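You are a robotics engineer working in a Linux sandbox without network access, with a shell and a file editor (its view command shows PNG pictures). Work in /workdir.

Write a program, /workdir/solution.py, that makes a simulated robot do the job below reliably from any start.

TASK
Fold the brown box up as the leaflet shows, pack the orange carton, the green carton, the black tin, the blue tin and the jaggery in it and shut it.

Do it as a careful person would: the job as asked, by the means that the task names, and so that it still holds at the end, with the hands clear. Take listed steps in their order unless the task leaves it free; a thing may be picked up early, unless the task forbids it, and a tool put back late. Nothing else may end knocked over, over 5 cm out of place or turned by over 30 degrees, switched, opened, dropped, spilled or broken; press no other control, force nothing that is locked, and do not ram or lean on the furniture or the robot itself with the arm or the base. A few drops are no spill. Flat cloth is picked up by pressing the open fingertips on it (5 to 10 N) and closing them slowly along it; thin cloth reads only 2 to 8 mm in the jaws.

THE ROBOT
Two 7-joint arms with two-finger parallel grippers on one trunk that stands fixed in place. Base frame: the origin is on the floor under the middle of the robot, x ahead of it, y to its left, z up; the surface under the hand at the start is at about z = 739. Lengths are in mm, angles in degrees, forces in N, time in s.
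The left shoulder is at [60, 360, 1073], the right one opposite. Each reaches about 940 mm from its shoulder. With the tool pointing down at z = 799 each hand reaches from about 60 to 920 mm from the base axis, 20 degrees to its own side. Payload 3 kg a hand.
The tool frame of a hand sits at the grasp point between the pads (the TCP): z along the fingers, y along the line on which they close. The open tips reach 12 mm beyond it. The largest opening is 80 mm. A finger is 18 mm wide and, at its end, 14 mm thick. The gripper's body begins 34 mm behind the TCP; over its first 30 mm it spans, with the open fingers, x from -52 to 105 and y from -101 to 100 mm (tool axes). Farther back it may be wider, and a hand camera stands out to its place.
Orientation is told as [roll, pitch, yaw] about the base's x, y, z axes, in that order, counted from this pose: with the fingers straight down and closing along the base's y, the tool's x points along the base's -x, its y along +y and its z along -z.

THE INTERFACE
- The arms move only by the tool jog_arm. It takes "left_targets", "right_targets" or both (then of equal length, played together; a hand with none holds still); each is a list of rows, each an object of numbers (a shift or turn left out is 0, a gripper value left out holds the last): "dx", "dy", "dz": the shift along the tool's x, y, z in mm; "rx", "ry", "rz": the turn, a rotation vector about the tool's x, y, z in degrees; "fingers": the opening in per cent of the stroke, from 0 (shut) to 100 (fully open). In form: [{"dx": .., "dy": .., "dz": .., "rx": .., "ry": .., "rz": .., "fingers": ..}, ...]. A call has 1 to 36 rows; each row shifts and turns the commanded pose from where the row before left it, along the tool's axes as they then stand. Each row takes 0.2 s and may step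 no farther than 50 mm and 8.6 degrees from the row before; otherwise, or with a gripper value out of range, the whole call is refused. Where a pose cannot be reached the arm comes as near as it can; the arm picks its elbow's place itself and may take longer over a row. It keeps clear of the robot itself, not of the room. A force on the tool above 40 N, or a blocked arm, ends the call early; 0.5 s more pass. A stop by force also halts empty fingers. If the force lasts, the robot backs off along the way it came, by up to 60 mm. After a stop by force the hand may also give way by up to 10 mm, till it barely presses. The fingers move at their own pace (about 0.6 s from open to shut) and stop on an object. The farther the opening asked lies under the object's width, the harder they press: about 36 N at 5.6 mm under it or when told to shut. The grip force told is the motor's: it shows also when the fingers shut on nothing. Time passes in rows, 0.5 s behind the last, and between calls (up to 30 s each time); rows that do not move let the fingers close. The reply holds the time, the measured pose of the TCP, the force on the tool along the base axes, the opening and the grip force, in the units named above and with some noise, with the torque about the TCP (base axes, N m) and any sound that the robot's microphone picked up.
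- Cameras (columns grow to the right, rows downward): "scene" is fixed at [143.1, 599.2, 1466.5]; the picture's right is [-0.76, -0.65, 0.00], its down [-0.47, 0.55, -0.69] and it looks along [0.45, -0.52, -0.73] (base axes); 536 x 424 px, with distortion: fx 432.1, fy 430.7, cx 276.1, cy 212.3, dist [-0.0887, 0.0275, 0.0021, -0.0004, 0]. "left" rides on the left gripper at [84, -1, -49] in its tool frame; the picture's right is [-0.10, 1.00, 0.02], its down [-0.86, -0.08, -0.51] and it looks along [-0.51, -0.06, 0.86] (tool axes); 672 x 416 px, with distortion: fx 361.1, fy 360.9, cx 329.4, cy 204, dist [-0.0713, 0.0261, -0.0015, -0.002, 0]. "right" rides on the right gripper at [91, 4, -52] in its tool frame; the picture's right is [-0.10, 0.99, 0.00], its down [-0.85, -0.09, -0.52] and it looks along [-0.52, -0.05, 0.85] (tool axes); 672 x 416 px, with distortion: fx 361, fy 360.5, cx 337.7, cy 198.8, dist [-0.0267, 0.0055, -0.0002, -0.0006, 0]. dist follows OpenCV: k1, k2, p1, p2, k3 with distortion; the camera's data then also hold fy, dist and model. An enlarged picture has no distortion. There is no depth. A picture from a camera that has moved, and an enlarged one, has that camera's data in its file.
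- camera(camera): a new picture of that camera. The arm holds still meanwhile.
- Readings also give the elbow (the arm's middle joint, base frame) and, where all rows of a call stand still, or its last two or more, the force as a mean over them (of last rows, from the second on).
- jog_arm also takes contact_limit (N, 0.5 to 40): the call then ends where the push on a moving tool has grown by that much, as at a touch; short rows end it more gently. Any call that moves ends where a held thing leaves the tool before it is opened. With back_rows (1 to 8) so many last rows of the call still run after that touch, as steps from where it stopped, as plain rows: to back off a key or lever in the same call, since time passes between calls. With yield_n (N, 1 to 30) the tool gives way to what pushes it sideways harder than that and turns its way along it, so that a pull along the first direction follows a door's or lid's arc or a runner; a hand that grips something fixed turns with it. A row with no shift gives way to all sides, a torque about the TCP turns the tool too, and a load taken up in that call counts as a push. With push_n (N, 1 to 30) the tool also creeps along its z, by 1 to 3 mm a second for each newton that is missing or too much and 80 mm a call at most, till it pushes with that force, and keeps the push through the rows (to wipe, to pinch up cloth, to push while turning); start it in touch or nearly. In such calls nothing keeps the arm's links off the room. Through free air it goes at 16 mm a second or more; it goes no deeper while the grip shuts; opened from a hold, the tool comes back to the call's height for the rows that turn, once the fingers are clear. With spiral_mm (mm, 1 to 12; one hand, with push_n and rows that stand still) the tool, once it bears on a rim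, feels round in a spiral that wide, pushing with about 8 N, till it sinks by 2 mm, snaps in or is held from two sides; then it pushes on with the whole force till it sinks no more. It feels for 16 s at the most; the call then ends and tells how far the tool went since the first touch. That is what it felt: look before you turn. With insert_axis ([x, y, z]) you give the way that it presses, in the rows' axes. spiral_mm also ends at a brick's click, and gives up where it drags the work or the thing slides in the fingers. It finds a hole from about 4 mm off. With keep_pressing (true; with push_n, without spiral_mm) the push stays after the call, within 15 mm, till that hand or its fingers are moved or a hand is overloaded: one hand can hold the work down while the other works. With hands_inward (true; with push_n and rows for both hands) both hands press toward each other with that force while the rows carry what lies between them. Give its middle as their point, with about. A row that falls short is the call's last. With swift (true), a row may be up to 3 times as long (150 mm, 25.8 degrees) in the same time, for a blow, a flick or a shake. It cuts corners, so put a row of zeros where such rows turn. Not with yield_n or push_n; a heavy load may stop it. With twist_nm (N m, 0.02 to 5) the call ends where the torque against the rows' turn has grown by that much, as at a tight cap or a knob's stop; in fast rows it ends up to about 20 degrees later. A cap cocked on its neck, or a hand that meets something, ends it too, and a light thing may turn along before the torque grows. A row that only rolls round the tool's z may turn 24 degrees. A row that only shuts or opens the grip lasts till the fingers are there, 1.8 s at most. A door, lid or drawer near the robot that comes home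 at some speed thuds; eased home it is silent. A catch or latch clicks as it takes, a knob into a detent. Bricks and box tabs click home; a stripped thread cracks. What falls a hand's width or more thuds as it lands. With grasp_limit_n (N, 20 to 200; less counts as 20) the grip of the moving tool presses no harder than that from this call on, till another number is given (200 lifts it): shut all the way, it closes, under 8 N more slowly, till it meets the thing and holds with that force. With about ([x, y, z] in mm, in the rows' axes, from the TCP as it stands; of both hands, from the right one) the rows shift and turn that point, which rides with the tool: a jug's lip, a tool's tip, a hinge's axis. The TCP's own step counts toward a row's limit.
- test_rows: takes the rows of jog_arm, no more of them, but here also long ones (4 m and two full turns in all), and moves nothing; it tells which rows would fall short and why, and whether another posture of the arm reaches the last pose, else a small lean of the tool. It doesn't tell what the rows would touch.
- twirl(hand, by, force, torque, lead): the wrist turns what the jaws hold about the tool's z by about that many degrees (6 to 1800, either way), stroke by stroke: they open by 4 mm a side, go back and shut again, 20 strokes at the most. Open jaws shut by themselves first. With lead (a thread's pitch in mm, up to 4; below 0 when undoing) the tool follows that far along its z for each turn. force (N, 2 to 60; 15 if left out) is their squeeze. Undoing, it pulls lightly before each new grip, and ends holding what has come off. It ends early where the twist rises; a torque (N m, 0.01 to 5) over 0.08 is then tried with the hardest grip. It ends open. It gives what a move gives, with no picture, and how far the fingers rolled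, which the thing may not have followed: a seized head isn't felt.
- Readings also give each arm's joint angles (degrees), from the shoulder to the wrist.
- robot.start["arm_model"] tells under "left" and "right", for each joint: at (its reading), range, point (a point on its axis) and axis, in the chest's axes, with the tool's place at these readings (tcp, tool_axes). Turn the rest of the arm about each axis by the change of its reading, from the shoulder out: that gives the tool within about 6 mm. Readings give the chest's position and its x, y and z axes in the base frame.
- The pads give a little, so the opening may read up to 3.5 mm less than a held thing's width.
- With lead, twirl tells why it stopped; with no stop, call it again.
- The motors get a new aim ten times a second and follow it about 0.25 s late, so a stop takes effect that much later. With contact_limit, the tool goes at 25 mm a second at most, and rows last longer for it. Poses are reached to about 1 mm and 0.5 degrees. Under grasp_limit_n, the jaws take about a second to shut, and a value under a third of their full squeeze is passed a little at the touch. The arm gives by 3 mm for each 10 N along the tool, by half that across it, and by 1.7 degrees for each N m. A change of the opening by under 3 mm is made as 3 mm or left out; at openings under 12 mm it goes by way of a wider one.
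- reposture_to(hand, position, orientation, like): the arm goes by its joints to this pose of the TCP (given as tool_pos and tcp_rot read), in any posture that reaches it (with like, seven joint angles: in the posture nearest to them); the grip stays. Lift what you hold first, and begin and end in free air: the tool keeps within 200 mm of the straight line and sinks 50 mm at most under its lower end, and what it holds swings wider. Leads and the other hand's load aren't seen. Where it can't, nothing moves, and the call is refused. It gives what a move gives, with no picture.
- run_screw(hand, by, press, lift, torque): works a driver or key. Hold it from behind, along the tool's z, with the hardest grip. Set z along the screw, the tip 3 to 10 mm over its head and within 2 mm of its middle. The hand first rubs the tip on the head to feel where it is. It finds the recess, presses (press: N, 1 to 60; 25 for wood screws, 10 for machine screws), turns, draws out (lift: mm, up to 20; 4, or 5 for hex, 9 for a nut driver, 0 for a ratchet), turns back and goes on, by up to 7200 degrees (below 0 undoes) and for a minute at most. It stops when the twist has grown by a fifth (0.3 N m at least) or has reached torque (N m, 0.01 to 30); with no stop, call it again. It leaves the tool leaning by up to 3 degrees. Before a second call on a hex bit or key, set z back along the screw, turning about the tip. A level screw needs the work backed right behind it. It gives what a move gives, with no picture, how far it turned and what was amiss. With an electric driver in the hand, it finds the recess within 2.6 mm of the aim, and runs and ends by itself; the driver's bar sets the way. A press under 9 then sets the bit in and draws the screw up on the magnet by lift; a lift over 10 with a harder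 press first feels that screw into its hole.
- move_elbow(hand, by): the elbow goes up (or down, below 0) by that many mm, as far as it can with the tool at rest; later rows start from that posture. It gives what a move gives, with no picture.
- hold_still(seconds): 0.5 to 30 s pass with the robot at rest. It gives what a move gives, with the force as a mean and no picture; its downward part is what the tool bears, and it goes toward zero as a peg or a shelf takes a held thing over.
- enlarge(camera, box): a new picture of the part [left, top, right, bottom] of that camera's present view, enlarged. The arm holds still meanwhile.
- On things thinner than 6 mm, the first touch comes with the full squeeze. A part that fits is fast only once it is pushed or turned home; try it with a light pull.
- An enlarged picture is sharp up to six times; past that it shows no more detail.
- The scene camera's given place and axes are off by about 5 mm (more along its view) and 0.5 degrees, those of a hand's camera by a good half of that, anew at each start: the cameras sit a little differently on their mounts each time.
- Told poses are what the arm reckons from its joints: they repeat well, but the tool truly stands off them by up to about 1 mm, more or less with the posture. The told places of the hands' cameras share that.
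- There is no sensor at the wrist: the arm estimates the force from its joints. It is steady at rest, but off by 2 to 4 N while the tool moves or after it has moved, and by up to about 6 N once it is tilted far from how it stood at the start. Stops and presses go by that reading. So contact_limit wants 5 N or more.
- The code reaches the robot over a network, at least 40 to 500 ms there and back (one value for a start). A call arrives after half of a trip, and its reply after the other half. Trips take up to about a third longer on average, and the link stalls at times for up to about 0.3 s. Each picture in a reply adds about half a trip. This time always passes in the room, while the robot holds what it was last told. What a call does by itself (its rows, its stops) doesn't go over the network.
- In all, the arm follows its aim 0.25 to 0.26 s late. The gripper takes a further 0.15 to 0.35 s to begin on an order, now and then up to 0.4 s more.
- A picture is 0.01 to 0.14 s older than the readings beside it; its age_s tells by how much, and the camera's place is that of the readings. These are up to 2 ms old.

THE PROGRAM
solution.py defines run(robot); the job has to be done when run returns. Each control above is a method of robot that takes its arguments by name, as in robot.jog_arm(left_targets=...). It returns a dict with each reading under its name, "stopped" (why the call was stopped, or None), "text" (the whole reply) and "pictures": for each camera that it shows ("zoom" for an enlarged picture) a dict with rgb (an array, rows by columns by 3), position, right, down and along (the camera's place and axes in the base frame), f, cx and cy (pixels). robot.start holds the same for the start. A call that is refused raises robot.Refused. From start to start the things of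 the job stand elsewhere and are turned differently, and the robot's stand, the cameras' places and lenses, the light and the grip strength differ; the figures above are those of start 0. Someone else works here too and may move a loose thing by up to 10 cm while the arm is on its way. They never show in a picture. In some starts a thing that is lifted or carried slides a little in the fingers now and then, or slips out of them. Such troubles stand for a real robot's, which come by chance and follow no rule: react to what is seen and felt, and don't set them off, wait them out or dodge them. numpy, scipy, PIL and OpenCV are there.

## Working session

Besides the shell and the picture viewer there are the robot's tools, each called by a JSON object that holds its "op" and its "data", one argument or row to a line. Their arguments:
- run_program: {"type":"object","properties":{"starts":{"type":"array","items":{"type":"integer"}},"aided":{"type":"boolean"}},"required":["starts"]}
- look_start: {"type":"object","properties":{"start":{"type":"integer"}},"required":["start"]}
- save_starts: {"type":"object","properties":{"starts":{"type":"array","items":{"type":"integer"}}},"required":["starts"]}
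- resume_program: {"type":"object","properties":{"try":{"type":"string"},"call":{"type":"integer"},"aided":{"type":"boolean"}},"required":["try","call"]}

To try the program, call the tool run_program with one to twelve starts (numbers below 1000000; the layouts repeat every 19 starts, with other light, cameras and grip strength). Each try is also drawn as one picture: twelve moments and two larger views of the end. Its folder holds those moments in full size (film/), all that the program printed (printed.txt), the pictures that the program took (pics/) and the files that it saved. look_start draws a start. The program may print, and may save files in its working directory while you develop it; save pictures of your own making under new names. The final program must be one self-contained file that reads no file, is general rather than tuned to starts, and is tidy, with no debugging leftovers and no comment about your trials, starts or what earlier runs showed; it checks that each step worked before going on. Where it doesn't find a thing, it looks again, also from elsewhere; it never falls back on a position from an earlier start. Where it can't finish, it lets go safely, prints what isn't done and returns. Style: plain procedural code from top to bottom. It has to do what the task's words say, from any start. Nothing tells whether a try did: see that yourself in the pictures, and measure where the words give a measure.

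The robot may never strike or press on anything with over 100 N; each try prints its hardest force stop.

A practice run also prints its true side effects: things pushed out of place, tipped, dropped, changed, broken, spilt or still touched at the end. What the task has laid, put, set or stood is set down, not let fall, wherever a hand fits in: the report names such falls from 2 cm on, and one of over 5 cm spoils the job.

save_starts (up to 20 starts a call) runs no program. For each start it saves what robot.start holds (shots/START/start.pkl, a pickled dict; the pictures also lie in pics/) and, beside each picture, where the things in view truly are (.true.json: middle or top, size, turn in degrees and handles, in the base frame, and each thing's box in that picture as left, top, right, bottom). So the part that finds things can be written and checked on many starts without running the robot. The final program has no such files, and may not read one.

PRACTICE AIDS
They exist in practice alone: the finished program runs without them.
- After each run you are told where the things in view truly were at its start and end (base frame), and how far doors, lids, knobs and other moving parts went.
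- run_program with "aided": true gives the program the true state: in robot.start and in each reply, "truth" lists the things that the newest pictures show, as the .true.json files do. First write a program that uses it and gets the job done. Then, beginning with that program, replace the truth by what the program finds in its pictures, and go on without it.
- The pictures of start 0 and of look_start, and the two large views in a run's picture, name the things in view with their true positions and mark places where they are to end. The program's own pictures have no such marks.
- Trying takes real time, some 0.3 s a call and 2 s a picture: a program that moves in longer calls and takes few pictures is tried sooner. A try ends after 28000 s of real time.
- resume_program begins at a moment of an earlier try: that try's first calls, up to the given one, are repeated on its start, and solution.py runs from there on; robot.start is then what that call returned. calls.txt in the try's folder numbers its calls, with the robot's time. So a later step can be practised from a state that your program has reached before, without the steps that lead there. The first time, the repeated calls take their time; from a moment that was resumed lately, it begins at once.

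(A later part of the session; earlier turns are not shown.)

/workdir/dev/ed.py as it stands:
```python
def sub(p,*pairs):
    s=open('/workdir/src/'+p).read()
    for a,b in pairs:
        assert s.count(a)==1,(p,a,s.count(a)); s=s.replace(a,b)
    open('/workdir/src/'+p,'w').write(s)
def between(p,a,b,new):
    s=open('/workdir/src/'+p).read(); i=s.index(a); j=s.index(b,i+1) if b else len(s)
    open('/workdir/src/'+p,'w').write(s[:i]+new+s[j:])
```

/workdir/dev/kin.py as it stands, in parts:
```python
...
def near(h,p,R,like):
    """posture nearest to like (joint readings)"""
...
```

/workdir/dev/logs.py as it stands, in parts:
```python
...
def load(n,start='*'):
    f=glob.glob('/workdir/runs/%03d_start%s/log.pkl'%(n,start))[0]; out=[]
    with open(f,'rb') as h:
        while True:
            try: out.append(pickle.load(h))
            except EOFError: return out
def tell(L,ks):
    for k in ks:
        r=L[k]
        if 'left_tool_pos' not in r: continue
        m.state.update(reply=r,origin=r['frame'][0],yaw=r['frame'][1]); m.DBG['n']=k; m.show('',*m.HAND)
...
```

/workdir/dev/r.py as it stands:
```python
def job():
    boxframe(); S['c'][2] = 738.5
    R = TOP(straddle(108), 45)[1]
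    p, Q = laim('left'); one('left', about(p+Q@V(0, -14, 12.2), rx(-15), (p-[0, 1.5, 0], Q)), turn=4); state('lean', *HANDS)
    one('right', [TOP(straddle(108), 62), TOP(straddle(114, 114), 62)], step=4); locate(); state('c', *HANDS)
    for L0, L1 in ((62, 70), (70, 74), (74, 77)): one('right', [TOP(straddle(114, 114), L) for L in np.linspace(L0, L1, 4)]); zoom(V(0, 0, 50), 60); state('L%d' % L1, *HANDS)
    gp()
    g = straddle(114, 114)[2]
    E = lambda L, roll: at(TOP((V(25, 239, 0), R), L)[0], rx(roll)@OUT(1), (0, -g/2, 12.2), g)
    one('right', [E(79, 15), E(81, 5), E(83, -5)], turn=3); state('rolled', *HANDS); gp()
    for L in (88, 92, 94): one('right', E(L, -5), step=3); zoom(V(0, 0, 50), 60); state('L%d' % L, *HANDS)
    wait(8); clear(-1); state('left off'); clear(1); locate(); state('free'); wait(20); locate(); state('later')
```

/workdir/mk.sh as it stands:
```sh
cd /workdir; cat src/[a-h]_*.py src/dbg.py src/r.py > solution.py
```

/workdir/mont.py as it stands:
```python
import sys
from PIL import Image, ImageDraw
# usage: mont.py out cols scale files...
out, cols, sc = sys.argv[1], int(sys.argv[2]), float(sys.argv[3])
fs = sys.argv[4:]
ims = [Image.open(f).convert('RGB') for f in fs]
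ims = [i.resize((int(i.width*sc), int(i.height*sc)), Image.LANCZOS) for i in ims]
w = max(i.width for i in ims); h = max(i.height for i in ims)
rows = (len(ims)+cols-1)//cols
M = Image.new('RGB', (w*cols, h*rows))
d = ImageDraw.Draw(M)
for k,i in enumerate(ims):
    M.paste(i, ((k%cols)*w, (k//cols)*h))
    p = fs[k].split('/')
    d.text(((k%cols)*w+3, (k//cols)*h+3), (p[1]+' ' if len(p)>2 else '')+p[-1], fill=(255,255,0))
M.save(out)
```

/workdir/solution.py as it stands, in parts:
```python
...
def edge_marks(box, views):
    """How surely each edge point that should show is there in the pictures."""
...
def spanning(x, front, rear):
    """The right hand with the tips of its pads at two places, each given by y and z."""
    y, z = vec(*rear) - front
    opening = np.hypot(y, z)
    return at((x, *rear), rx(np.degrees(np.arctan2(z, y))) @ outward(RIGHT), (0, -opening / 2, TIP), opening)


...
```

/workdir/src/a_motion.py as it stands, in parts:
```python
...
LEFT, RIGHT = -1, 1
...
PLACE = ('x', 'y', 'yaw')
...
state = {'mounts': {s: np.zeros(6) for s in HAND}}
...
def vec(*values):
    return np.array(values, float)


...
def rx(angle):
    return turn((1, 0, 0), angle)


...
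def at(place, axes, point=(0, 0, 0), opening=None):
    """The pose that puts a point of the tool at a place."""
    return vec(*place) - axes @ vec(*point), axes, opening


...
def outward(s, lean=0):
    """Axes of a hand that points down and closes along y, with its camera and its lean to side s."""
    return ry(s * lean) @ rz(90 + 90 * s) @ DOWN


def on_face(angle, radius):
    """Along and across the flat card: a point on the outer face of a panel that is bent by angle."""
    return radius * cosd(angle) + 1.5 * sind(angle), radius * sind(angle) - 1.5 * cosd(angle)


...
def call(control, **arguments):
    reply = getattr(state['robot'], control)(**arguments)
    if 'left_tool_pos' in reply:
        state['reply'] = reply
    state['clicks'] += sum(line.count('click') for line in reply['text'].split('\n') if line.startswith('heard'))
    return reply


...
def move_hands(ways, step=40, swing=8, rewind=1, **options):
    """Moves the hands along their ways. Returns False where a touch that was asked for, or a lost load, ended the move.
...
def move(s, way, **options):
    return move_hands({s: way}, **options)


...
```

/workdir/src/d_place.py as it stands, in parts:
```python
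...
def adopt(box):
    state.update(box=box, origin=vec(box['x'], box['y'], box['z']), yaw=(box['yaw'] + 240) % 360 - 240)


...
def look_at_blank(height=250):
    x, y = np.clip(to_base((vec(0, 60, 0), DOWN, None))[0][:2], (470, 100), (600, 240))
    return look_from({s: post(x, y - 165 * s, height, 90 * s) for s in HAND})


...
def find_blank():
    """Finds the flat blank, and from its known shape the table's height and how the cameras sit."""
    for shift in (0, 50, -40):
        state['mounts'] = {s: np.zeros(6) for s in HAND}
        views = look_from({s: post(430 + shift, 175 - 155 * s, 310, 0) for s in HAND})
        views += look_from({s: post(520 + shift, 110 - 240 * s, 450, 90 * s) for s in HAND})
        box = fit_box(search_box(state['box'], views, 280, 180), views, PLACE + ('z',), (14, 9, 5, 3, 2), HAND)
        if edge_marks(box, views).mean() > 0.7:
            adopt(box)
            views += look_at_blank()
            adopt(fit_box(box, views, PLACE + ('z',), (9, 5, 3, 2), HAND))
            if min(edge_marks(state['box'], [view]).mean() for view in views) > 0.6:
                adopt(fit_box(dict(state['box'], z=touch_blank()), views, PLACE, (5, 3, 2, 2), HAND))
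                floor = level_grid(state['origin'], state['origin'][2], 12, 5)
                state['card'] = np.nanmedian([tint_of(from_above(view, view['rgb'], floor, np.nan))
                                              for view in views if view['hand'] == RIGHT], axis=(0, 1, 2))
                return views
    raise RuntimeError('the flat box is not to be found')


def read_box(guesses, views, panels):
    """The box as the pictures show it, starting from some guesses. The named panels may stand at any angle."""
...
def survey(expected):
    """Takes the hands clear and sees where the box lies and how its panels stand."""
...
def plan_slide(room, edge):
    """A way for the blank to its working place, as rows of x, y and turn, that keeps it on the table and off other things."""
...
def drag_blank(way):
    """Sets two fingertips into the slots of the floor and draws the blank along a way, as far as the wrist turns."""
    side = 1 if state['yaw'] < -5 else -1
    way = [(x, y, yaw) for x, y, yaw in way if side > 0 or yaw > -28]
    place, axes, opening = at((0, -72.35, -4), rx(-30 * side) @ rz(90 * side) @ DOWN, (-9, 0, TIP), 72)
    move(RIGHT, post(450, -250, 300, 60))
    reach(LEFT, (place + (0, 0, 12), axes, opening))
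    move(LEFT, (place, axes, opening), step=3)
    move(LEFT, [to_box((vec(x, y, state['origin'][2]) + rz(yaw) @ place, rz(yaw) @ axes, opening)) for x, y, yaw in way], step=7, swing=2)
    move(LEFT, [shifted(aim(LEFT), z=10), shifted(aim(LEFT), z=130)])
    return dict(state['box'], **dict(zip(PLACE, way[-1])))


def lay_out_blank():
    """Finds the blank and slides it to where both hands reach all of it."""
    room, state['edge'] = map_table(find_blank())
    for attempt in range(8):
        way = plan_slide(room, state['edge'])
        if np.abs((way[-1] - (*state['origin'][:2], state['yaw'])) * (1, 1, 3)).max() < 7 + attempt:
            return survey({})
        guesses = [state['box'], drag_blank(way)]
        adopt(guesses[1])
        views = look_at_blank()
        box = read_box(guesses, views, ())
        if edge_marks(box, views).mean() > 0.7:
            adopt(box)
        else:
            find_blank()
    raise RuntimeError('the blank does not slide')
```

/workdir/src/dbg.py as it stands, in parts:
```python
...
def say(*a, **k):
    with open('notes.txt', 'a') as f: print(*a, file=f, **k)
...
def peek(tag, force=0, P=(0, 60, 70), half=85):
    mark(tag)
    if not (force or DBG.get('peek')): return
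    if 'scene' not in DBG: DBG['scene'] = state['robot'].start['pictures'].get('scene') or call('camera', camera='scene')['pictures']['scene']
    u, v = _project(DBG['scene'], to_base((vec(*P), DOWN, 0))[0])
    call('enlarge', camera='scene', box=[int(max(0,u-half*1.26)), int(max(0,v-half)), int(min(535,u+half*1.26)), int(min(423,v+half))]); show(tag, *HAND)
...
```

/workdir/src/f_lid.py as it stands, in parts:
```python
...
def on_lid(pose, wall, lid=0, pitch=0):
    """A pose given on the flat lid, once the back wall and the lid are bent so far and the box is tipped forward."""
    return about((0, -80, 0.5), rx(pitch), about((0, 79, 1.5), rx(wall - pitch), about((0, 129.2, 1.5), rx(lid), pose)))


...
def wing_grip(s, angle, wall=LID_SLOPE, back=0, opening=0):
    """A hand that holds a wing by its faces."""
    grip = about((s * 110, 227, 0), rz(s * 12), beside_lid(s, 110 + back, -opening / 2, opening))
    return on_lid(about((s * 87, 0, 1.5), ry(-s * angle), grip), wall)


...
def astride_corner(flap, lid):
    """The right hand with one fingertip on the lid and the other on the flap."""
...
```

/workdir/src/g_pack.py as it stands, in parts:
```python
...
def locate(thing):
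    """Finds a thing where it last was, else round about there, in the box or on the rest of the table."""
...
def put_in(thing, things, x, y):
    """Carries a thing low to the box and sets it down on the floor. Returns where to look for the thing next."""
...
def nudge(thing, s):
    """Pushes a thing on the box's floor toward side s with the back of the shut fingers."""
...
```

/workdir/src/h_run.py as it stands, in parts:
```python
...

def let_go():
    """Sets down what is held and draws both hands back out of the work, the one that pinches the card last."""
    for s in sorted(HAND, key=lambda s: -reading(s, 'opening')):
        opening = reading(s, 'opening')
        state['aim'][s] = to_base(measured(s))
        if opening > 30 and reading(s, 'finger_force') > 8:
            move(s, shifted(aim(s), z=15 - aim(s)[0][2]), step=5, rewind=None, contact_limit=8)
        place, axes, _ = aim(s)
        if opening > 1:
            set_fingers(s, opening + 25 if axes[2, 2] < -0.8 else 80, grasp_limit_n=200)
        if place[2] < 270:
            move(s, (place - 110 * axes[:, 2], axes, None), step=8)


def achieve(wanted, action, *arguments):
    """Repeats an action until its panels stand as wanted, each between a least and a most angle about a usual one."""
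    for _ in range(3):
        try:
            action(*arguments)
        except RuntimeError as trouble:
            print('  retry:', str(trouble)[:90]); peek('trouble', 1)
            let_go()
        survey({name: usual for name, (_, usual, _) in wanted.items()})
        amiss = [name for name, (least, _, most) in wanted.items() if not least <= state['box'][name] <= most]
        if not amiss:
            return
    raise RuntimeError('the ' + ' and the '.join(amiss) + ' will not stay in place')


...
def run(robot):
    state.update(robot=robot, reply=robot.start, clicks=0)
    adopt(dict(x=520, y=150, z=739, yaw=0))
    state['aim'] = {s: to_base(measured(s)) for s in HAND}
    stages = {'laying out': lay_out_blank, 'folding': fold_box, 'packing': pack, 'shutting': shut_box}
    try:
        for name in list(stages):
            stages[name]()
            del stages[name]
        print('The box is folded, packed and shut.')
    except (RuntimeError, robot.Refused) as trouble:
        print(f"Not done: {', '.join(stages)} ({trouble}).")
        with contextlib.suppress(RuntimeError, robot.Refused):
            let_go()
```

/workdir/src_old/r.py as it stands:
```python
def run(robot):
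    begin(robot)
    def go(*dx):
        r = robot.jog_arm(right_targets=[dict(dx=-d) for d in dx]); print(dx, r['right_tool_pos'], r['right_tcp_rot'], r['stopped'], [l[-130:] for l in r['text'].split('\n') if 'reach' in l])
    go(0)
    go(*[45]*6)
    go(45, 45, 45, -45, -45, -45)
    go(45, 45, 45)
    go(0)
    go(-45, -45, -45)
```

```bash
cd /workdir && cat src/f_lid.py src/g_pack.py
```

```text
# ---------------------------------------------------------------- folding the lid

def on_lid(pose, wall, lid=0, pitch=0):
    """A pose given on the flat lid, once the back wall and the lid are bent so far and the box is tipped forward."""
    return about((0, -80, 0.5), rx(pitch), about((0, 79, 1.5), rx(wall - pitch), about((0, 129.2, 1.5), rx(lid), pose)))


def beside_lid(s, x, z, opening, pad=-1):
    """A hand that points across the flat lid, with the tip of its lower (-1) or upper (+1) pad at x and z over the card."""
    axes = np.array([[0, 1, 0], [0, 0, -s], [-s, 0, 0]], float).T
    return at((s * x, 227, 1.5 + z), axes, (0, -s * pad * opening / 2, TIP), opening)


def wing_grip(s, angle, wall=LID_SLOPE, back=0, opening=0):
    """A hand that holds a wing by its faces."""
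    grip = about((s * 110, 227, 0), rz(s * 12), beside_lid(s, 110 + back, -opening / 2, opening))
    return on_lid(about((s * 87, 0, 1.5), ry(-s * angle), grip), wall)


def flap_grip(angle, wall, back=0, opening=0):
    grip = at((20, 297, 1.5), rx(-90) @ outward(RIGHT, 38), (0, 0, TIP + back), opening)
    return on_lid(about((0, 277.3, 1.5), rx(angle), grip), wall)


def level_hand(s, pose):
    move(s, (vec(s * 240, 45, 220), outward(s), pose[2]))
    repose(s, pose, LEVEL_POSTURE)


def raise_back():
    """Tips the box forward to get a finger under the lid, and carries the back wall upright."""
    grip = (-45, 16, 5)
    carry = beside_lid(LEFT, 92, -1.5, 30)
    take_side(*grip)
    move(RIGHT, [side_grip(*grip, pitch) for pitch in ramp(5, 35, 5)])
    level_hand(LEFT, on_lid(beside_lid(LEFT, 200, -30, 60), 35, pitch=35))
    move(LEFT, [on_lid(pose, 35, pitch=35) for pose in (beside_lid(LEFT, 92, -30, 60), carry)], step=15)
    stages = [(np.interp(k, (0, 7, 14), (35, 56, 95)), max(0, 35 - 5 * k)) for k in range(15)]
    move_hands({LEFT: [on_lid(carry, wall, pitch=pitch) for wall, pitch in stages], RIGHT: [side_grip(*grip, pitch) for _, pitch in stages]})
    wait(SETTING_TIME)
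    move(LEFT, [on_lid(carry, wall) for wall in ramp(90, LID_SLOPE, 5)] + [wing_grip(LEFT, 0, back=-14, opening=3), wing_grip(LEFT, 0, opening=3)])
    require(set_fingers(LEFT, 0) > 1, 'the left wing is not between the fingers')
    set_fingers(RIGHT, 40)
    move(RIGHT, shifted(aim(RIGHT), z=85))
    level_hand(RIGHT, on_lid(beside_lid(RIGHT, 220, 40, 60), LID_SLOPE))


def crease_wings():
    """Cranks both wings up by their faces, so that they stay a little raised."""
    move(RIGHT, [wing_grip(RIGHT, 0, back=back, opening=60) for back in (40, 0)], step=15)
    require(set_fingers(RIGHT, 0) > 1, 'the right wing is not between the fingers')
    move_hands({s: [wing_grip(s, angle) for angle in ramp(4, 68, 4)] for s in HAND})
    wait(5)
    move_hands({s: [wing_grip(s, angle) for angle in ramp(68, 30, 4)] for s in HAND})


def clasp(s, wall):
    """The lid and its doubled wing loosely between the fingers."""
    return on_lid(beside_lid(s, 45, -1.5, 15), wall)


def bend_wing(s, wall):
    """Pushes a wing well past square with the upper finger, while the lower finger comes to back the lid."""
    def at_edge(angle):
        x, z, early = 87 + on_face(angle, 41)[0], 41 * sind(angle), np.interp(angle, (55, 85), (1, 0))
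        return about((s * x, 0, 1.5 + z), ry(-s * 12 * early), beside_lid(s, x, z - 8 + 3 * early, 50, 1))

    def at_face(angle):
        x, z = on_face(angle, 33)
        return beside_lid(s, 87 + x, z, z + np.interp(angle, (100, 125), (17, 2)), 1)

    arc = [at_edge(angle) for angle in ramp(25, 85, 5)] + [at_face(angle) for angle in ramp(90, 145, 5)]
    set_fingers(s, 30)
    move(s, [wing_grip(s, 30, wall, 30, 30), on_lid(shifted(arc[0], x=s * 15), wall)], step=15)
    move(s, [on_lid(pose, wall) for pose in arc] + [clasp(s, wall)], step=8, rewind=14)


def free_wing(s, wall):
    """Opens the clasp and follows the wing's edge outward with the upper finger."""
    def follow(angle):
        x, z = on_face(angle, 41)
        return on_lid(beside_lid(s, 82 + x, z, z + np.interp(angle, (140, 160), (6, 2)), 1), wall)

    move(s, [follow(angle) for angle in ramp(160, 100, 6)], step=6)
    for x in (76, 200):
        move(s, on_lid(beside_lid(s, x, 54, 75, 1), wall), step=20); peek('free%d' % x)


def fold_lid():
    """One hand holds the lid by a wing or by its flap while the other hand bends the next part."""
    def crank_flap(first, last):
        stages = np.linspace(first, last, abs(last[0] - first[0]) // 4)
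        move_hands({RIGHT: [flap_grip(*stage) for stage in stages], LEFT: [clasp(LEFT, wall) for _, wall in stages]})

    # The flap's angle, and the back wall's at which the right hand reaches the flap.
    flat, bent, rested = (0, 82), (92, 48), (48, 64)
    raise_back(); peek('back')
    crease_wings(); peek('cw')
    bend_wing(RIGHT, LID_SLOPE); peek('rw')
    wait(SETTING_TIME)
    free_wing(RIGHT, LID_SLOPE)
    move(LEFT, [wing_grip(LEFT, 30, wall) for wall in ramp(LID_SLOPE, flat[1], 4)])
    take_posture(RIGHT)
    move(RIGHT, [raised(aim(RIGHT), 290), flap_grip(*flat, 60, 50)])
    move(RIGHT, flap_grip(*flat, 0, 50), step=10)
    require(set_fingers(RIGHT, 0) > 1, 'the flap is not between the fingers')
    bend_wing(LEFT, flat[1]); peek('lw')
    crank_flap(flat, bent)
    wait(3); peek('fl')
    crank_flap(bent, rested); peek('fr')
    free_wing(LEFT, rested[1])
    set_fingers(RIGHT, 70)
    move(RIGHT, [flap_grip(*rested, 42, 70), shifted(flap_grip(*rested, 50, 70), 80, -60)], step=10)


def rebend_wing(s):
    """Bends a wing once more, while the other hand holds the lid by the other wing from above."""
    def grip(wall, back=0, opening=0):
        pose = at((-s * 87, 202, 24), rx(-35) @ rz(90) @ DOWN, (0, 0, TIP + back), opening)
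        return on_lid(about((-s * 87, 0, 1.5), ry(s * (state['box'][HAND[-s] + ' lid wing'] - 90)), pose), wall)

    slope = state['box']['back wall']
    require(state['box'][HAND[-s] + ' lid wing'] > 70, 'neither wing stands')
    level_hand(s, on_lid(beside_lid(s, 220, 40, 60), LID_SLOPE))
    reach(-s, grip(slope, 45, 40), 200)
    move(-s, grip(slope, 0, 40), step=10)
    require(set_fingers(-s, 0) > 1, 'the wing is not between the fingers')
    move(-s, [grip(wall) for wall in ramp(slope, LID_SLOPE, 3)]); peek('held')
    bend_wing(s, LID_SLOPE); peek('rebent')
    wait(2 * SETTING_TIME)
    free_wing(s, LID_SLOPE)
    move(-s, [grip(wall) for wall in ramp(LID_SLOPE, slope, 3)])
    set_fingers(-s, 40)
    move(-s, grip(slope, 100, 40), step=20)


def square_wings():
    for s in HAND:
        if state['box'][HAND[s] + ' lid wing'] < 90:
            achieve({HAND[s] + ' lid wing': (90, 95, 120)}, rebend_wing, s)


# ---------------------------------------------------------------- shutting

def astride_corner(flap, lid):
    """The right hand with one fingertip on the lid and the other on the flap."""
    y, z = on_face(flap, 24)
    rear, front = vec(10, 239, 0), vec(10, 277.3 + y, 1.5 + z)
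    opening = np.linalg.norm(front - rear)
    axes = rx(np.degrees(np.arctan2(front[2], front[1] - rear[1])) - 180) @ outward(RIGHT)
    return on_lid(at(rear, axes, (0, -opening / 2, TIP), opening), 90, lid)


def lid_press(lid, roll, opening):
    """The rear fingertip of the right hand on the lid."""
    return at(on_lid((vec(10, 239, 0), DOWN, None), 90, lid)[0], rx(roll) @ outward(RIGHT), (0, -opening / 2, TIP), opening)


def wall_stop(end, x, y, z):
    """Two fingertips side by side outside the front or the back wall, with the hand leaning away from the box."""
    return at((x, end * y, z), rx(-35 if end > 0 else 18) @ rz(-end * 90) @ DOWN, (-9, 0, TIP), 70)


def prop(x, wall, lid=0):
    """The shut fingers of the left hand across the outside of the lid."""
    behind = 21 * abs(cosd(wall + lid - 70)) + 9 * abs(sind(wall + lid - 70))
    return at(on_lid((vec(-x, 250, -behind), DOWN, None), wall, lid)[0], on_lid(beside_lid(LEFT, 0, 0, 0), 70)[1], (0, 0, TIP), 0)


def shut_lid():
    square_wings()
    low = min(state['box']['back wall'] + state['box']['lid'] * 0.7, 80) - 8
    level_hand(LEFT, prop(200, 55))
    reach(RIGHT, wall_stop(FRONT, -30, 100, 30))
    move(RIGHT, wall_stop(FRONT, -30, 81, 30), step=6)
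    move(LEFT, [prop(130, low), prop(52, low)], step=20)
    rise = [prop(52, wall) for wall in ramp(low, 90, 4)]
    move(LEFT, rise)
    if not move(LEFT, [prop(52, 90, lid) for lid in ramp(4, 48, 4)], contact_limit=14):
        move(LEFT, rise[::-1], step=12)
        raise RuntimeError('a wing meets a side wall')
    wait(2)
    move(RIGHT, [wall_stop(FRONT, -30, 110, 35), wall_stop(FRONT, 0, 130, 170)]); peek('free')
    reach(RIGHT, shifted(lid_press(47, -25, 80), z=15), 200)
    move(RIGHT, lid_press(48, -25, 80), step=5); peek('on')
    move(LEFT, [prop(52, 90, 42), prop(130, 90, 42), prop(230, 90, 42)], step=25)
    move(RIGHT, [lid_press(lid, roll, 80) for lid, roll in ((55, -20), (60, -10))], step=5); peek('L60')
    take_posture(LEFT)
    move(RIGHT, astride_corner(70, 60), step=5, swing=4)
    move(LEFT, wall_stop(BACK, -165, 130, 200)); peek('astride')
    reach(LEFT, wall_stop(BACK, -15, 110, 45), 130)
    move(LEFT, wall_stop(BACK, -15, 78.5, 45), step=6); peek('stop')
    move(RIGHT, [astride_corner(flap, 62) for flap in ramp(80, 115, 8)], step=5, swing=4); peek('c')
    for l in (70, 73, 76): move(RIGHT, astride_corner(115, l), step=4); peek('L%d' % l)
    opening = aim(RIGHT)[2]
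    move(RIGHT, [lid_press(lid, roll, opening) for lid, roll in ((78, 15), (80, 5), (82, 0), (89.5, -3))], step=3, swing=3); peek('shut')
    wait(SETTING_TIME)
    move(LEFT, [wall_stop(BACK, -15, 110, 50), wall_stop(BACK, -15, 130, 130), wall_stop(BACK, -165, 130, 200)])



def push_from_edge():
    """Slides the shut box back till all of it stands on the table."""
    way = 15 - min(inside_edge(s * 93, -81) for s in HAND)
    if way > 5:
        reach(RIGHT, wall_stop(FRONT, 0, 100, 25))
        move(RIGHT, [wall_stop(FRONT, 0, y, 25) for y in (81 - way, 81 - way, 100)], step=5)
        x, y, _ = to_base(at((0, way, 0), DOWN))[0]
        adopt(dict(state['box'], x=x, y=y))
        survey({'lid': 92})
        require(state['box']['lid'] > 88, 'the lid has come open again')

# ---------------------------------------------------------------- packing

def upright(x, y, z, heading=90, opening=None):
    """A hand that points down, with the middle of its fingertips at a place."""
    return at((x, y, z), rz(heading) @ DOWN, (0, 0, TIP), opening)


def spot_in_box(place):
    return to_box((vec(*place, 0), DOWN, None))[0][:2]


def heading_for(thing):
    return 10 if thing['round'] else (thing['yaw'] + 80) % 180 - 80


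def look_down(place, height, heading):
    """A picture from the right hand over a place of the base frame, or as near to it as the arm reaches."""
    arm = place - shoulder(RIGHT)
    pose = post(*(shoulder(RIGHT) + arm * min(1, 755 / np.linalg.norm(arm))), height, heading)
    return look_from({RIGHT: [raised(with_opening(aim(RIGHT), None), 150), pose]})


def overlook(middle, span):
    return [look_down(middle + span * vec(*offset), 300, 0)[0] for offset in ((-0.63, -0.33), (-0.63, 0.4), (-0.07, 0.07))]


def locate(thing):
    """Finds a thing where it last was, else round about there, in the box or on the rest of the table."""
    for middle, span in ((None, 0), (thing['place'], 150), (state['origin'][:2], 150), (RIGHT_HALF, 300)):
        if span:
            thing = spot_thing(thing['name'], overlook(middle, span), middle, thing['level'], span)
        heading = heading_for(thing)
        views = look_down(thing['place'] + 15 * rz(heading)[:2, 0], 170, heading)
        found = fit_thing(spot_thing(thing['name'], views, thing['place'], thing['level'], 60), views)
        if found['match'] > 0.45:
            return found
    raise RuntimeError(f"the {thing['name']} is not to be found")


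def distance_to(thing, points):
    """How far points in the base frame lie outside a thing, seen from above."""
    local = np.abs((points - thing['place']) @ rz(thing['yaw'])[:2, :2])
    if thing['round']:
        return np.linalg.norm(local, axis=-1) - thing['width'] / 2
    over = local - (thing['length'] / 2, thing['width'] / 2)
    return np.linalg.norm(np.maximum(over, 0), axis=-1) + np.minimum(over.max(axis=-1), 0)


def best_grasp(thing, things):
    """The grasp that leaves the most room round the fingers: its merit, its heading and its shift along the thing."""
    half = thing['width'] / 2 + 6
    fingers = np.array([(x, k * y) for x in (-9, 0, 9) for k in (-1, 1) for y in (half, half + 9, half + 17)])
    tray = dict(place=state['origin'][:2], yaw=state['yaw'], round=False, length=183, width=152)
    if thing['round']:
        choices = [(heading, 0) for heading in range(-80, 100, 10)]
    else:
        choices = [(heading_for(thing), shift) for shift in range(-18, 19, 3)]
    grasps = []
    for heading, shift in choices:
        points = thing['place'] + (fingers + (shift, 0)) @ rz(-heading)[:2, :2]
        room = min(8, np.abs(distance_to(tray, points)).min() - 8,
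                   *[distance_to(other, points).min() for name, other in things.items() if name != thing['name']])
        grasps.append((room - 0.15 * abs(shift) - 0.005 * abs(heading - 10), heading, shift))
    return max(grasps)


def holding(thing):
    thing['place'] = reading(RIGHT, 'tool_pos')[:2]
    return abs(reading(RIGHT, 'opening') - thing['width'] + 2) < 9


def put_in(thing, things, x, y):
    """Carries a thing low to the box and sets it down on the floor. Returns where to look for the thing next."""
    _, heading, shift = best_grasp(thing, things)
    offset, heading = shift * rz(heading)[:2, 0], heading - state['yaw']
    views = look_from({RIGHT: upright(*spot_in_box(thing['place'] + offset), 58, heading, thing['width'] + 12)}, step=20)
    near = fit_thing(thing, views)
    if near['match'] < 0.3 or np.linalg.norm(near['place'] - thing['place']) > 8:
        return thing
    thing = dict(thing, place=(near['place'] + thing['place']) / 2)
    grasp = upright(*spot_in_box(thing['place'] + offset), thing['level'] + 6.5, heading)
    move(RIGHT, shifted(grasp, z=22), step=15)
    if not move(RIGHT, grasp, step=5, contact_limit=8):
        return thing
    set_fingers(RIGHT, 0, grasp_limit_n=20)
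    thing['level'], heading = ELSEWHERE, 90 if x else 0
    if grasp[0][0] > 150:
        legs = [([raised(grasp, 58)], 12), ([upright(215, y + shift, 46, heading), upright(170, y + shift, 72, heading)], 40)]
    else:
        legs = [([raised(grasp, 84)], 12)]
    for way, step in legs + [([upright(x, y + shift, 72, heading)], 40), ([upright(x, y + shift, 35, heading)], 15)]:
        whole = move(RIGHT, way, step=step, rewind=None)
        if not (holding(thing) and whole):
            break
    else:
        move(RIGHT, upright(x, y + shift, 9.5, heading), step=5, rewind=None, contact_limit=8)
        thing['yaw'] = state['yaw'] + 90
    set_fingers(RIGHT, thing['width'] + 8, grasp_limit_n=200)
    move(RIGHT, raised(aim(RIGHT), 50), step=12)
    return thing


def nudge(thing, s):
    """Pushes a thing on the box's floor toward side s with the back of the shut fingers."""
    x, y = spot_in_box(thing['place'])
    behind = s * (thing['width'] / 2 + 14.5)
    reach(RIGHT, upright(x - behind - 6 * s, y, 32, opening=0))
    if move(RIGHT, upright(x - behind - 6 * s, y, 10), step=5, contact_limit=8):
        move(RIGHT, upright(s * (77 - thing['width'] / 2) - behind, y, 10), step=4)
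    move(RIGHT, [shifted(aim(RIGHT), x=-4 * s), shifted(aim(RIGHT), x=-4 * s, z=30)], step=15)


def stow(name, things, s):
    """Brings a carton into the back corner or a tin into the front corner on side s, or a thing into the middle (0)."""
    thing = things[name]
    for _ in range(12):
        thing = things[name] = locate(thing)
        x, y = spot_in_box(thing['place'])
        row = 0 if s == 0 else thing['width'] / 2 - 60 if thing['round'] else 65 - thing['length'] / 2
        askew = 0 if thing['round'] else abs((thing['yaw'] - state['yaw']) % 180 - 90)
        if abs(x) > 85 - thing['width'] / 2 or abs(y - row) > (10 if s else 35) or askew > 20:
            thing = put_in(thing, things, 32 * s, row)
        elif s and s * x < 70 - thing['width'] / 2:
            nudge(thing, s)
        else:
            return
    raise RuntimeError(f'the {name} does not go into its place')


def pack():
    move(LEFT, (vec(-260, 50, 280), outward(LEFT), 80))
    views = overlook(RIGHT_HALF, 300)
    middle = np.median([spot_thing(name, views, RIGHT_HALF, ON_BOARD, 300)['place'] for name in THINGS], axis=0)
    things = {name: spot_thing(name, views, middle, ON_BOARD, 190) for name in THINGS}
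    waiting = [name for name in THINGS if name != 'jaggery']
    while waiting:
        name = max(waiting, key=lambda name: best_grasp(things[name], things)[0])
        waiting.remove(name)
        first_of_kind = any(things[other]['round'] == things[name]['round'] for other in waiting)
        stow(name, things, LEFT if first_of_kind else RIGHT)
    stow('jaggery', things, 0)
```

```bash
cd /workdir && cat dev/ed.py dev/res.py dev/logs.py dev/mont.py; ls runs | tail -8; ls runs/083_start67/pics; cat runs/083_start67/printed.txt | head -50
```

```text
def sub(p,*pairs):
    s=open('/workdir/src/'+p).read()
    for a,b in pairs:
        assert s.count(a)==1,(p,a,s.count(a)); s=s.replace(a,b)
    open('/workdir/src/'+p,'w').write(s)
def between(p,a,b,new):
    s=open('/workdir/src/'+p).read(); i=s.index(a); j=s.index(b,i+1) if b else len(s)
    open('/workdir/src/'+p,'w').write(s[:i]+new+s[j:])
"""python dev/res.py run start call  (body on stdin) -> src/r.py that resumes with the saved state"""
import sys,pickle,numpy as np,os,textwrap
run,st,n=map(int,sys.argv[1:4]); S=None
with open('/workdir/runs/%03d_start%d/state.pkl'%(run,st),'rb') as f:
    while True:
        try: k,s=pickle.load(f)
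        except EOFError: break
        if k<=n or S is None: S=s
r=lambda a: 'vec(%s)'%','.join('%.3f'%x for x in a)
open('/workdir/src/r.py','w').write('def run(robot):\n    begin(robot, box=%r, mounts={-1:%s,1:%s}, card=%s, edge=(%s,%s))\n    try:\n%s\n    except RuntimeError as e: print("FAILED", str(e)[:90]); peek("stop", 1)\n'%({k:round(float(v),2) for k,v in S['box'].items()},r(S['mounts'][-1]),r(S['mounts'][1]),r(S['card']),*map(r,S.get('edge',((0,0,0),(1,0,0)))),textwrap.indent(sys.stdin.read(),' '*8)))
os.system('sh /workdir/mk.sh')
import pickle,glob,numpy as np,sys
sys.path.insert(0,'/workdir')
import solution as m
def load(n,start='*'):
    f=glob.glob('/workdir/runs/%03d_start%s/log.pkl'%(n,start))[0]; out=[]
    with open(f,'rb') as h:
        while True:
            try: out.append(pickle.load(h))
            except EOFError: return out
def tell(L,ks):
    for k in ks:
        r=L[k]
        if 'left_tool_pos' not in r: continue
        m.state.update(reply=r,origin=r['frame'][0],yaw=r['frame'][1]); m.DBG['n']=k; m.show('',*m.HAND)
if __name__=='__main__': tell(load(int(sys.argv[1]),sys.argv[2]),eval(sys.argv[3]))
080_start62
081_start62
082_start13
082_start64
082_start67
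082_start74
082_start9
083_start67
351_right.json
351_right.png
352_scene.json
352_scene.png
353_zoom.json
353_zoom.png
355_right.json
355_right.png
356_zoom.json
356_zoom.png
358_right.json
358_right.png
359_zoom.json
359_zoom.png
361_right.json
361_right.png
362_zoom.json
362_zoom.png
364_right.json
364_right.png
365_zoom.json
365_zoom.png
367_right.json
367_right.png
368_zoom.json
368_zoom.png
370_right.json
370_right.png
371_zoom.json
371_zoom.png
373_right.json
373_right.png
374_zoom.json
374_zoom.png
376_right.json
376_right.png
377_zoom.json
377_zoom.png
3 pre: l(-116.7,152.3,133.8)F(-1,1,1)g2.9 r(157.7,172.6,116.2)F(-1,1,1)g50.2 box(-3,2,4)y2t1 LW=27 RW=34 LID=2 LBE=94 RBE=94 BW=53 LS=91 RS=90
6 a35: l(-116.7,152.3,133.8)F(-1,1,1)g2.9 r(139.7,166.3,120.7)F(1,2,2)g50.2
9 a50: l(-116.6,152.3,133.8)F(-1,1,1)g2.9 r(133.1,159.9,125.4)F(2,1,-0)g50.2 LW=28
12 a65: l(-116.7,152.2,133.9)F(-1,1,1)g2.9 r(122.6,156.8,127.5)F(0,0,2)g50.2
15 a80: l(-116.6,152.4,133.8)F(-1,1,2)g2.9 r(108.8,156.6,127.9)F(-1,2,1)g50.2
18 a95: l(-116.7,152.3,133.7)F(-1,0,2)g2.9 r(98.2,157.4,127.2)F(-2,-1,1)g50.2
21 a110: l(-116.7,152.3,133.8)F(-1,-0,2)g2.9 r(89.6,155.4,129.0)F(-1,1,0)g42.2
24 a125: l(-116.7,152.3,133.8)F(-1,-0,2)g2.9 r(82.1,152.7,130.2)F(-1,3,1)g30.2 box(-5,0,4)y1t1 LW=29 LID=1
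27 a140: l(-119.0,152.4,133.8)F(-5,-0,2)g2.9 r(78.4,156.5,128.4)F(5,1,-1)g23.7 box(-8,1,4)y1t1 RW=37cat: dev/mont.py: No such file or directory
```

```bash
cd /workdir && ls dev; ls; P=runs/083_start67/pics; python $(find . -name mont.py | head -1) /tmp/m.png 3 0.8 $P/351_right.png $P/355_right.png $P/361_right.png $P/353_zoom.png $P/356_zoom.png $P/362_zoom.png
```

```text
cal.py
dry.py
e1.py
e10.py
e11.py
e12.py
e13.py
e14.py
e15.py
e16.py
e2.py
e3.py
e4.py
e5.py
e6.py
e7.py
e8.py
e9.py
ear.py
ed.py
edge.py
f1.py
fake.py
fam.py
kin.py
layout.py
lib0.py
lib1.py
logs.py
plan.py
plan2.py
plan3.py
r.py
r_data.py
r_full.py
r_job.py
res.py
room.py
scan.py
slack.py
sv.py
th.py
top.py
vis0.py
vt.py
dev
mk.sh
mont.py
pics
runs
shots
solution.py
src
src_old
start0
```

View /tmp/m.png

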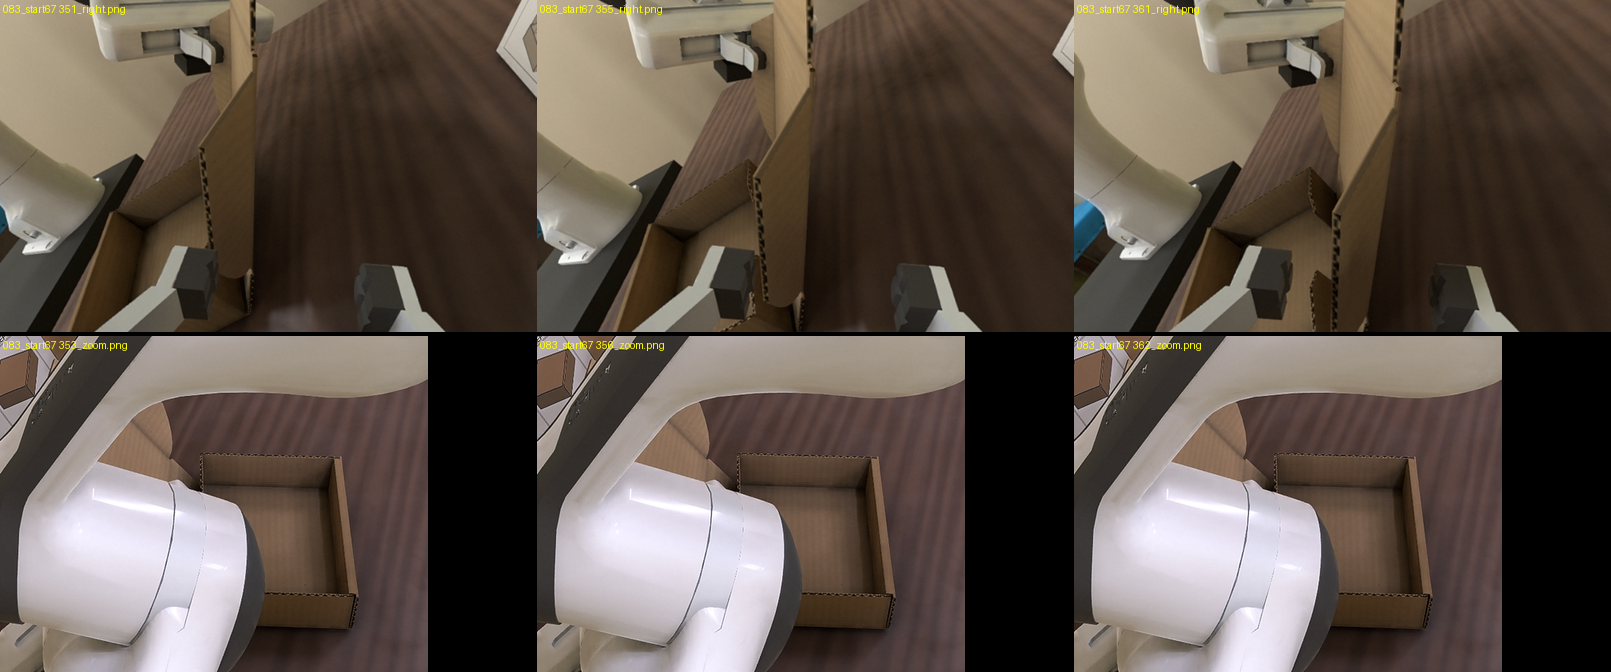

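```bash
cd /workdir && sh mk.sh && cat runs/082_start13/printed.txt; cat runs/082_start13/notes.txt; ls runs/082_start13; tail -12 runs/082_start13/calls.txt | cut -c1-260; cd dev; python - <<'E'
from logs import *
L=load(82,13); print(len(L)); tell(L,range(len(L)-10,len(L)))
for r in L[-6:]: print(r.get('stopped'), r.get('left_joint angles'))
E
grep -l "STOP" ../runs/0[6-8]*/printed.txt | while read f; do echo $f; grep STOP $f | head -3; done
```

```text
  29 STOP in row 36 (left hand): the force on the tool passed its limit at 40
Not done: laying out, folding, packing, shutting (stopped in row 36 (left hand): the force on the tool passed its limit at 40 N (the readings are from after the stop); the commanded pose is now the measured one).
  13 STOP in row 8 (left hand): the force on the tool changed by as much as w
24 t52 box 564,204,-17 m0.94 err -0,-1,0,-0
calls.txt
film
film.png
log.pkl
notes.txt
pics
printed.txt
solution.py
20 47.6 s jog_arm
21 49.2 s jog_arm
22 52.5 s jog_arm
23 52.6 s camera
24 52.9 s camera
25 56.9 s jog_arm
26 62.6 s jog_arm
27 64.5 s jog_arm
28 66.0 s jog_arm
29 74.0 s jog_arm
30 75.0 s jog_arm
31 78.5 s jog_arm
31
21 : l(-52.5,191.5,250.3)F(-1,1,1)g0.0 r(70.0,-115.3,251.5)F(-0,1,-0)g0.0
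24 : l(-35.0,197.9,250.3)F(-1,-0,1)g0.0 r(24.5,-467.1,300.3)F(2,0,0)g0.0
25 : l(0.8,-74.2,110.2)F(-1,-1,1)g71.8 r(24.5,-467.3,300.3)F(1,-1,1)g0.0
26 : l(0.3,-74.2,23.7)F(-1,0,1)g71.8 r(24.4,-467.0,300.4)F(1,-1,1)g0.0
27 : l(1.5,-73.7,16.2)F(-2,-0,12)g71.7 r(24.3,-467.3,300.4)F(1,-1,1)g0.0
28 : l(-79.0,-73.2,16.2)F(-2,-0,1)g71.8 r(24.5,-467.2,300.3)F(1,-2,0)g0.0
29 : l(-78.9,-73.3,16.3)F(-2,-0,1)g79.8 r(24.5,-467.2,300.3)F(1,-1,0)g0.0
30 : l(-31.5,-44.6,111.8)F(-1,1,0)g79.8 r(24.6,-467.3,300.3)F(1,-1,0)g0.0
None [48.5, 25.1, -30.1, 126.1, 61.5, 49.8, 44.9]
None [44.9, 37.5, -25.2, 121.6, 72.0, 47.7, 35.6]
None [44.3, 38.7, -24.6, 120.8, 72.8, 47.5, 34.9]
stopped in row 36 (left hand): the force on the tool passed its limit at 40 N (the readings are from after the stop); the commanded pose is now the measured one [48.2, 36.9, -25.9, 123.0, 39.9, 57.2, 4.2]
None [48.3, 36.9, -25.9, 123.0, 39.9, 57.2, 4.2]
None [46.4, 29.7, -30.5, 116.2, 30.8, 69.3, 9.4]
../runs/062_start16/printed.txt
  36 STOP in row 23 (right hand): the held thing left the tool; the commanded
../runs/069_start9/printed.txt
  193 STOP in row 1 (right hand): the held thing left the tool; the commanded 
  213 STOP in row 34 (right hand): the force on the tool passed its limit at 4
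  239 STOP in row 34 (right hand): the force on the tool passed its limit at 4
../runs/070_start9/printed.txt
  2 STOP in row 10 (right hand): the held thing left the tool; the commanded
../runs/074_start17/printed.txt
  459 STOP in row 3 (right hand): the force on the tool passed its limit at 44
  462 STOP in row 4 (right hand): the held thing left the tool; the commanded 
  498 STOP in row 4 (right hand): the force on the tool passed its limit at 45
../runs/079_start62/printed.txt
  178 STOP in row 6 (left hand): the force on the tool passed its limit at 40 
  200 STOP in row 36 (right hand): the force on the tool passed its limit at 4
  222 STOP in row 36 (right hand): the force on the tool passed its limit at 4
../runs/079_start9/printed.txt
  196 STOP in row 10 (left hand): the force on the tool passed its limit at 40
  218 STOP in row 36 (right hand): the force on the tool passed its limit at 4
  240 STOP in row 36 (right hand): the force on the tool passed its limit at 4
../runs/082_start13/printed.txt
  29 STOP in row 36 (left hand): the force on the tool passed its limit at 40
```

```bash
cd /workdir && cp -r src /tmp/src_083 && cd dev && python - <<'E'
from ed import *
import re
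p='/workdir/src/f_lid.py'; s=open(p).read()
s=s.replace("    for l in (70, 73, 76): move(RIGHT, astride_corner(115, l), step=4); peek('L%d' % l)\n","    for lid in (70, 73, 76):\n        move(RIGHT, astride_corner(115, lid), step=4)\n")
s=re.sub(r"; peek\(.*\)\n","\n",s).replace("\n\n\n\ndef push_from","\n\n\ndef push_from")
open(p,'w').write(s.rstrip('\n')+'\n\n\n')
sub('f_lid.py',("z - 8 + 3 * early","z - 8"),
 ("[wing_grip(LEFT, 0, back=-14, opening=3), wing_grip(LEFT, 0, opening=3)]","[wing_grip(LEFT, 0, back=back, opening=6) for back in (-14, 0)]"))
between('f_lid.py',"    y, z = on_face(flap, 24)","\n\ndef lid_press","""    y, z = on_face(flap, 24)
    return on_lid(spanning(10, (277.3 + y, 1.5 + z), (239, 0)), 90, lid)
""")
sub('a_motion.py',("""    reply = getattr(state['robot'], control)(**arguments)
""","""    try:
        reply = getattr(state['robot'], control)(**arguments)
    except state['robot'].Refused as refusal:
        raise RuntimeError(f'{control} was refused: {refusal}') from refusal
"""))
s=open('/workdir/src/h_run.py').read()
i=s.index('def let_go'); j=s.index('def achieve'); lg=s[i:j]
open('/workdir/src/h_run.py','w').write(s[:i]+s[j:])
open('/workdir/src/a_motion.py','a').write(lg+'''def attempt(action, *arguments):
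    """Runs an action and lets go where it goes wrong. Either way, the caller looks what has come of it."""
    try:
        action(*arguments)
    except RuntimeError:
        let_go()


''')
between('h_run.py',"        try:\n            action","        survey({name","        attempt(action, *arguments)\n")
sub('h_run.py',("except (RuntimeError, robot.Refused) as","except RuntimeError as"),("suppress(RuntimeError, robot.Refused)","suppress(RuntimeError)"))
sub('d_place.py',("    return dict(state['box'], **dict(zip(PLACE, way[-1])))","    adopt(dict(state['box'], **dict(zip(PLACE, way[-1]))))"))
between('d_place.py',"    for attempt in range(8):","        if edge_marks(box, views).mean() > 0.7:\n            adopt(box)\n        else","""    goals = []
    for tolerance in range(7, 15):
        before, way = state['box'], plan_slide(room, state['edge'])
        goals.append(way[-1])
        if any(np.abs((goal - (*state['origin'][:2], state['yaw'])) * (1, 1, 3)).max() < tolerance for goal in goals):
            return survey({})
        attempt(drag_blank, way)
        views = look_at_blank()
        box = read_box([before, state['box']], views, ())
""")
sub('g_pack.py',('sets it down on the floor. Returns where to look for the thing next."""','sets it down on the floor, and notes where to look for it next."""'),
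("> 8:\n        return thing\n    thing = dict(thing, place=(near['place'] + thing['place']) / 2)","> 8:\n        return\n    thing['place'] = (near['place'] + thing['place']) / 2"),
("contact_limit=8):\n        return thing\n","contact_limit=8):\n        return\n"),
("step=12)\n    return thing\n","step=12)\n"),
("thing = put_in(thing, things, 32 * s, row)","attempt(put_in, thing, things, 32 * s, row)"),
("            nudge(thing, s)","            attempt(nudge, thing, s)"),
("        thing = things[name] = locate(thing)\n","        thing = things[name] = locate(things[name])\n        watch_box()\n"),
("    thing = things[name]\n",""),
("    move(LEFT, (vec(-260, 50, 280), outward(LEFT), 80))\n","    watch_box()\n"),
("def stow(",'''def watch_box():
    """Sees from the idle left hand whether the box still stands where it did, and finds it again if not."""
    aside = {LEFT: (vec(-260, 50, 280), outward(LEFT), 80)}
    if edge_marks(state['box'], look_from(aside)).mean() < 0.3:
        survey({})
        move_hands(aside)


def stow('''))
open('/workdir/src/dbg.py','a').write('''
def attempt(action, *arguments):
    try: action(*arguments)
    except RuntimeError as trouble:
        print('  retry', action.__name__, str(trouble)[:90]); peek('trouble', 1); let_go()
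_look_from = look_from
def look_from(poses, **o):
    v = _look_from(poses, **o)
    if list(poses) == [LEFT]:
        b = state['box']; say('[w %.2f %.2f %.2f]' % tuple(edge_marks(dict(b, x=b['x'] + d, y=b['y'] + e), v).mean() for d, e in ((0, 0), (12, 0), (0, 15))), end='')
    return v
''')
E
cd .. && sh mk.sh && python - <<'E'
import sys; sys.path.insert(0,'/workdir')
import solution as m, numpy as np
for flap in (70,115):
    y,z=m.on_face(flap,24)
    rear, front = m.vec(10, 239, 0), m.vec(10, 277.3 + y, 1.5 + z)
    opening = np.linalg.norm(front - rear)
    axes = m.rx(np.degrees(np.arctan2(front[2], front[1] - rear[1])) - 180) @ m.outward(1)
    a=m.on_lid(m.at(rear, axes, (0, -opening / 2, m.TIP), opening), 90, 62); b=m.astride_corner(flap,62)
    print([np.abs(np.subtract(p,q)).max() for p,q in zip(a,b)])
E
grep -n peek src/[a-h]_*.py
```

```text
[np.float64(0.0), np.float64(0.0), np.float64(0.0)]
[np.float64(0.0), np.float64(0.0), np.float64(7.105427357601002e-15)]
```

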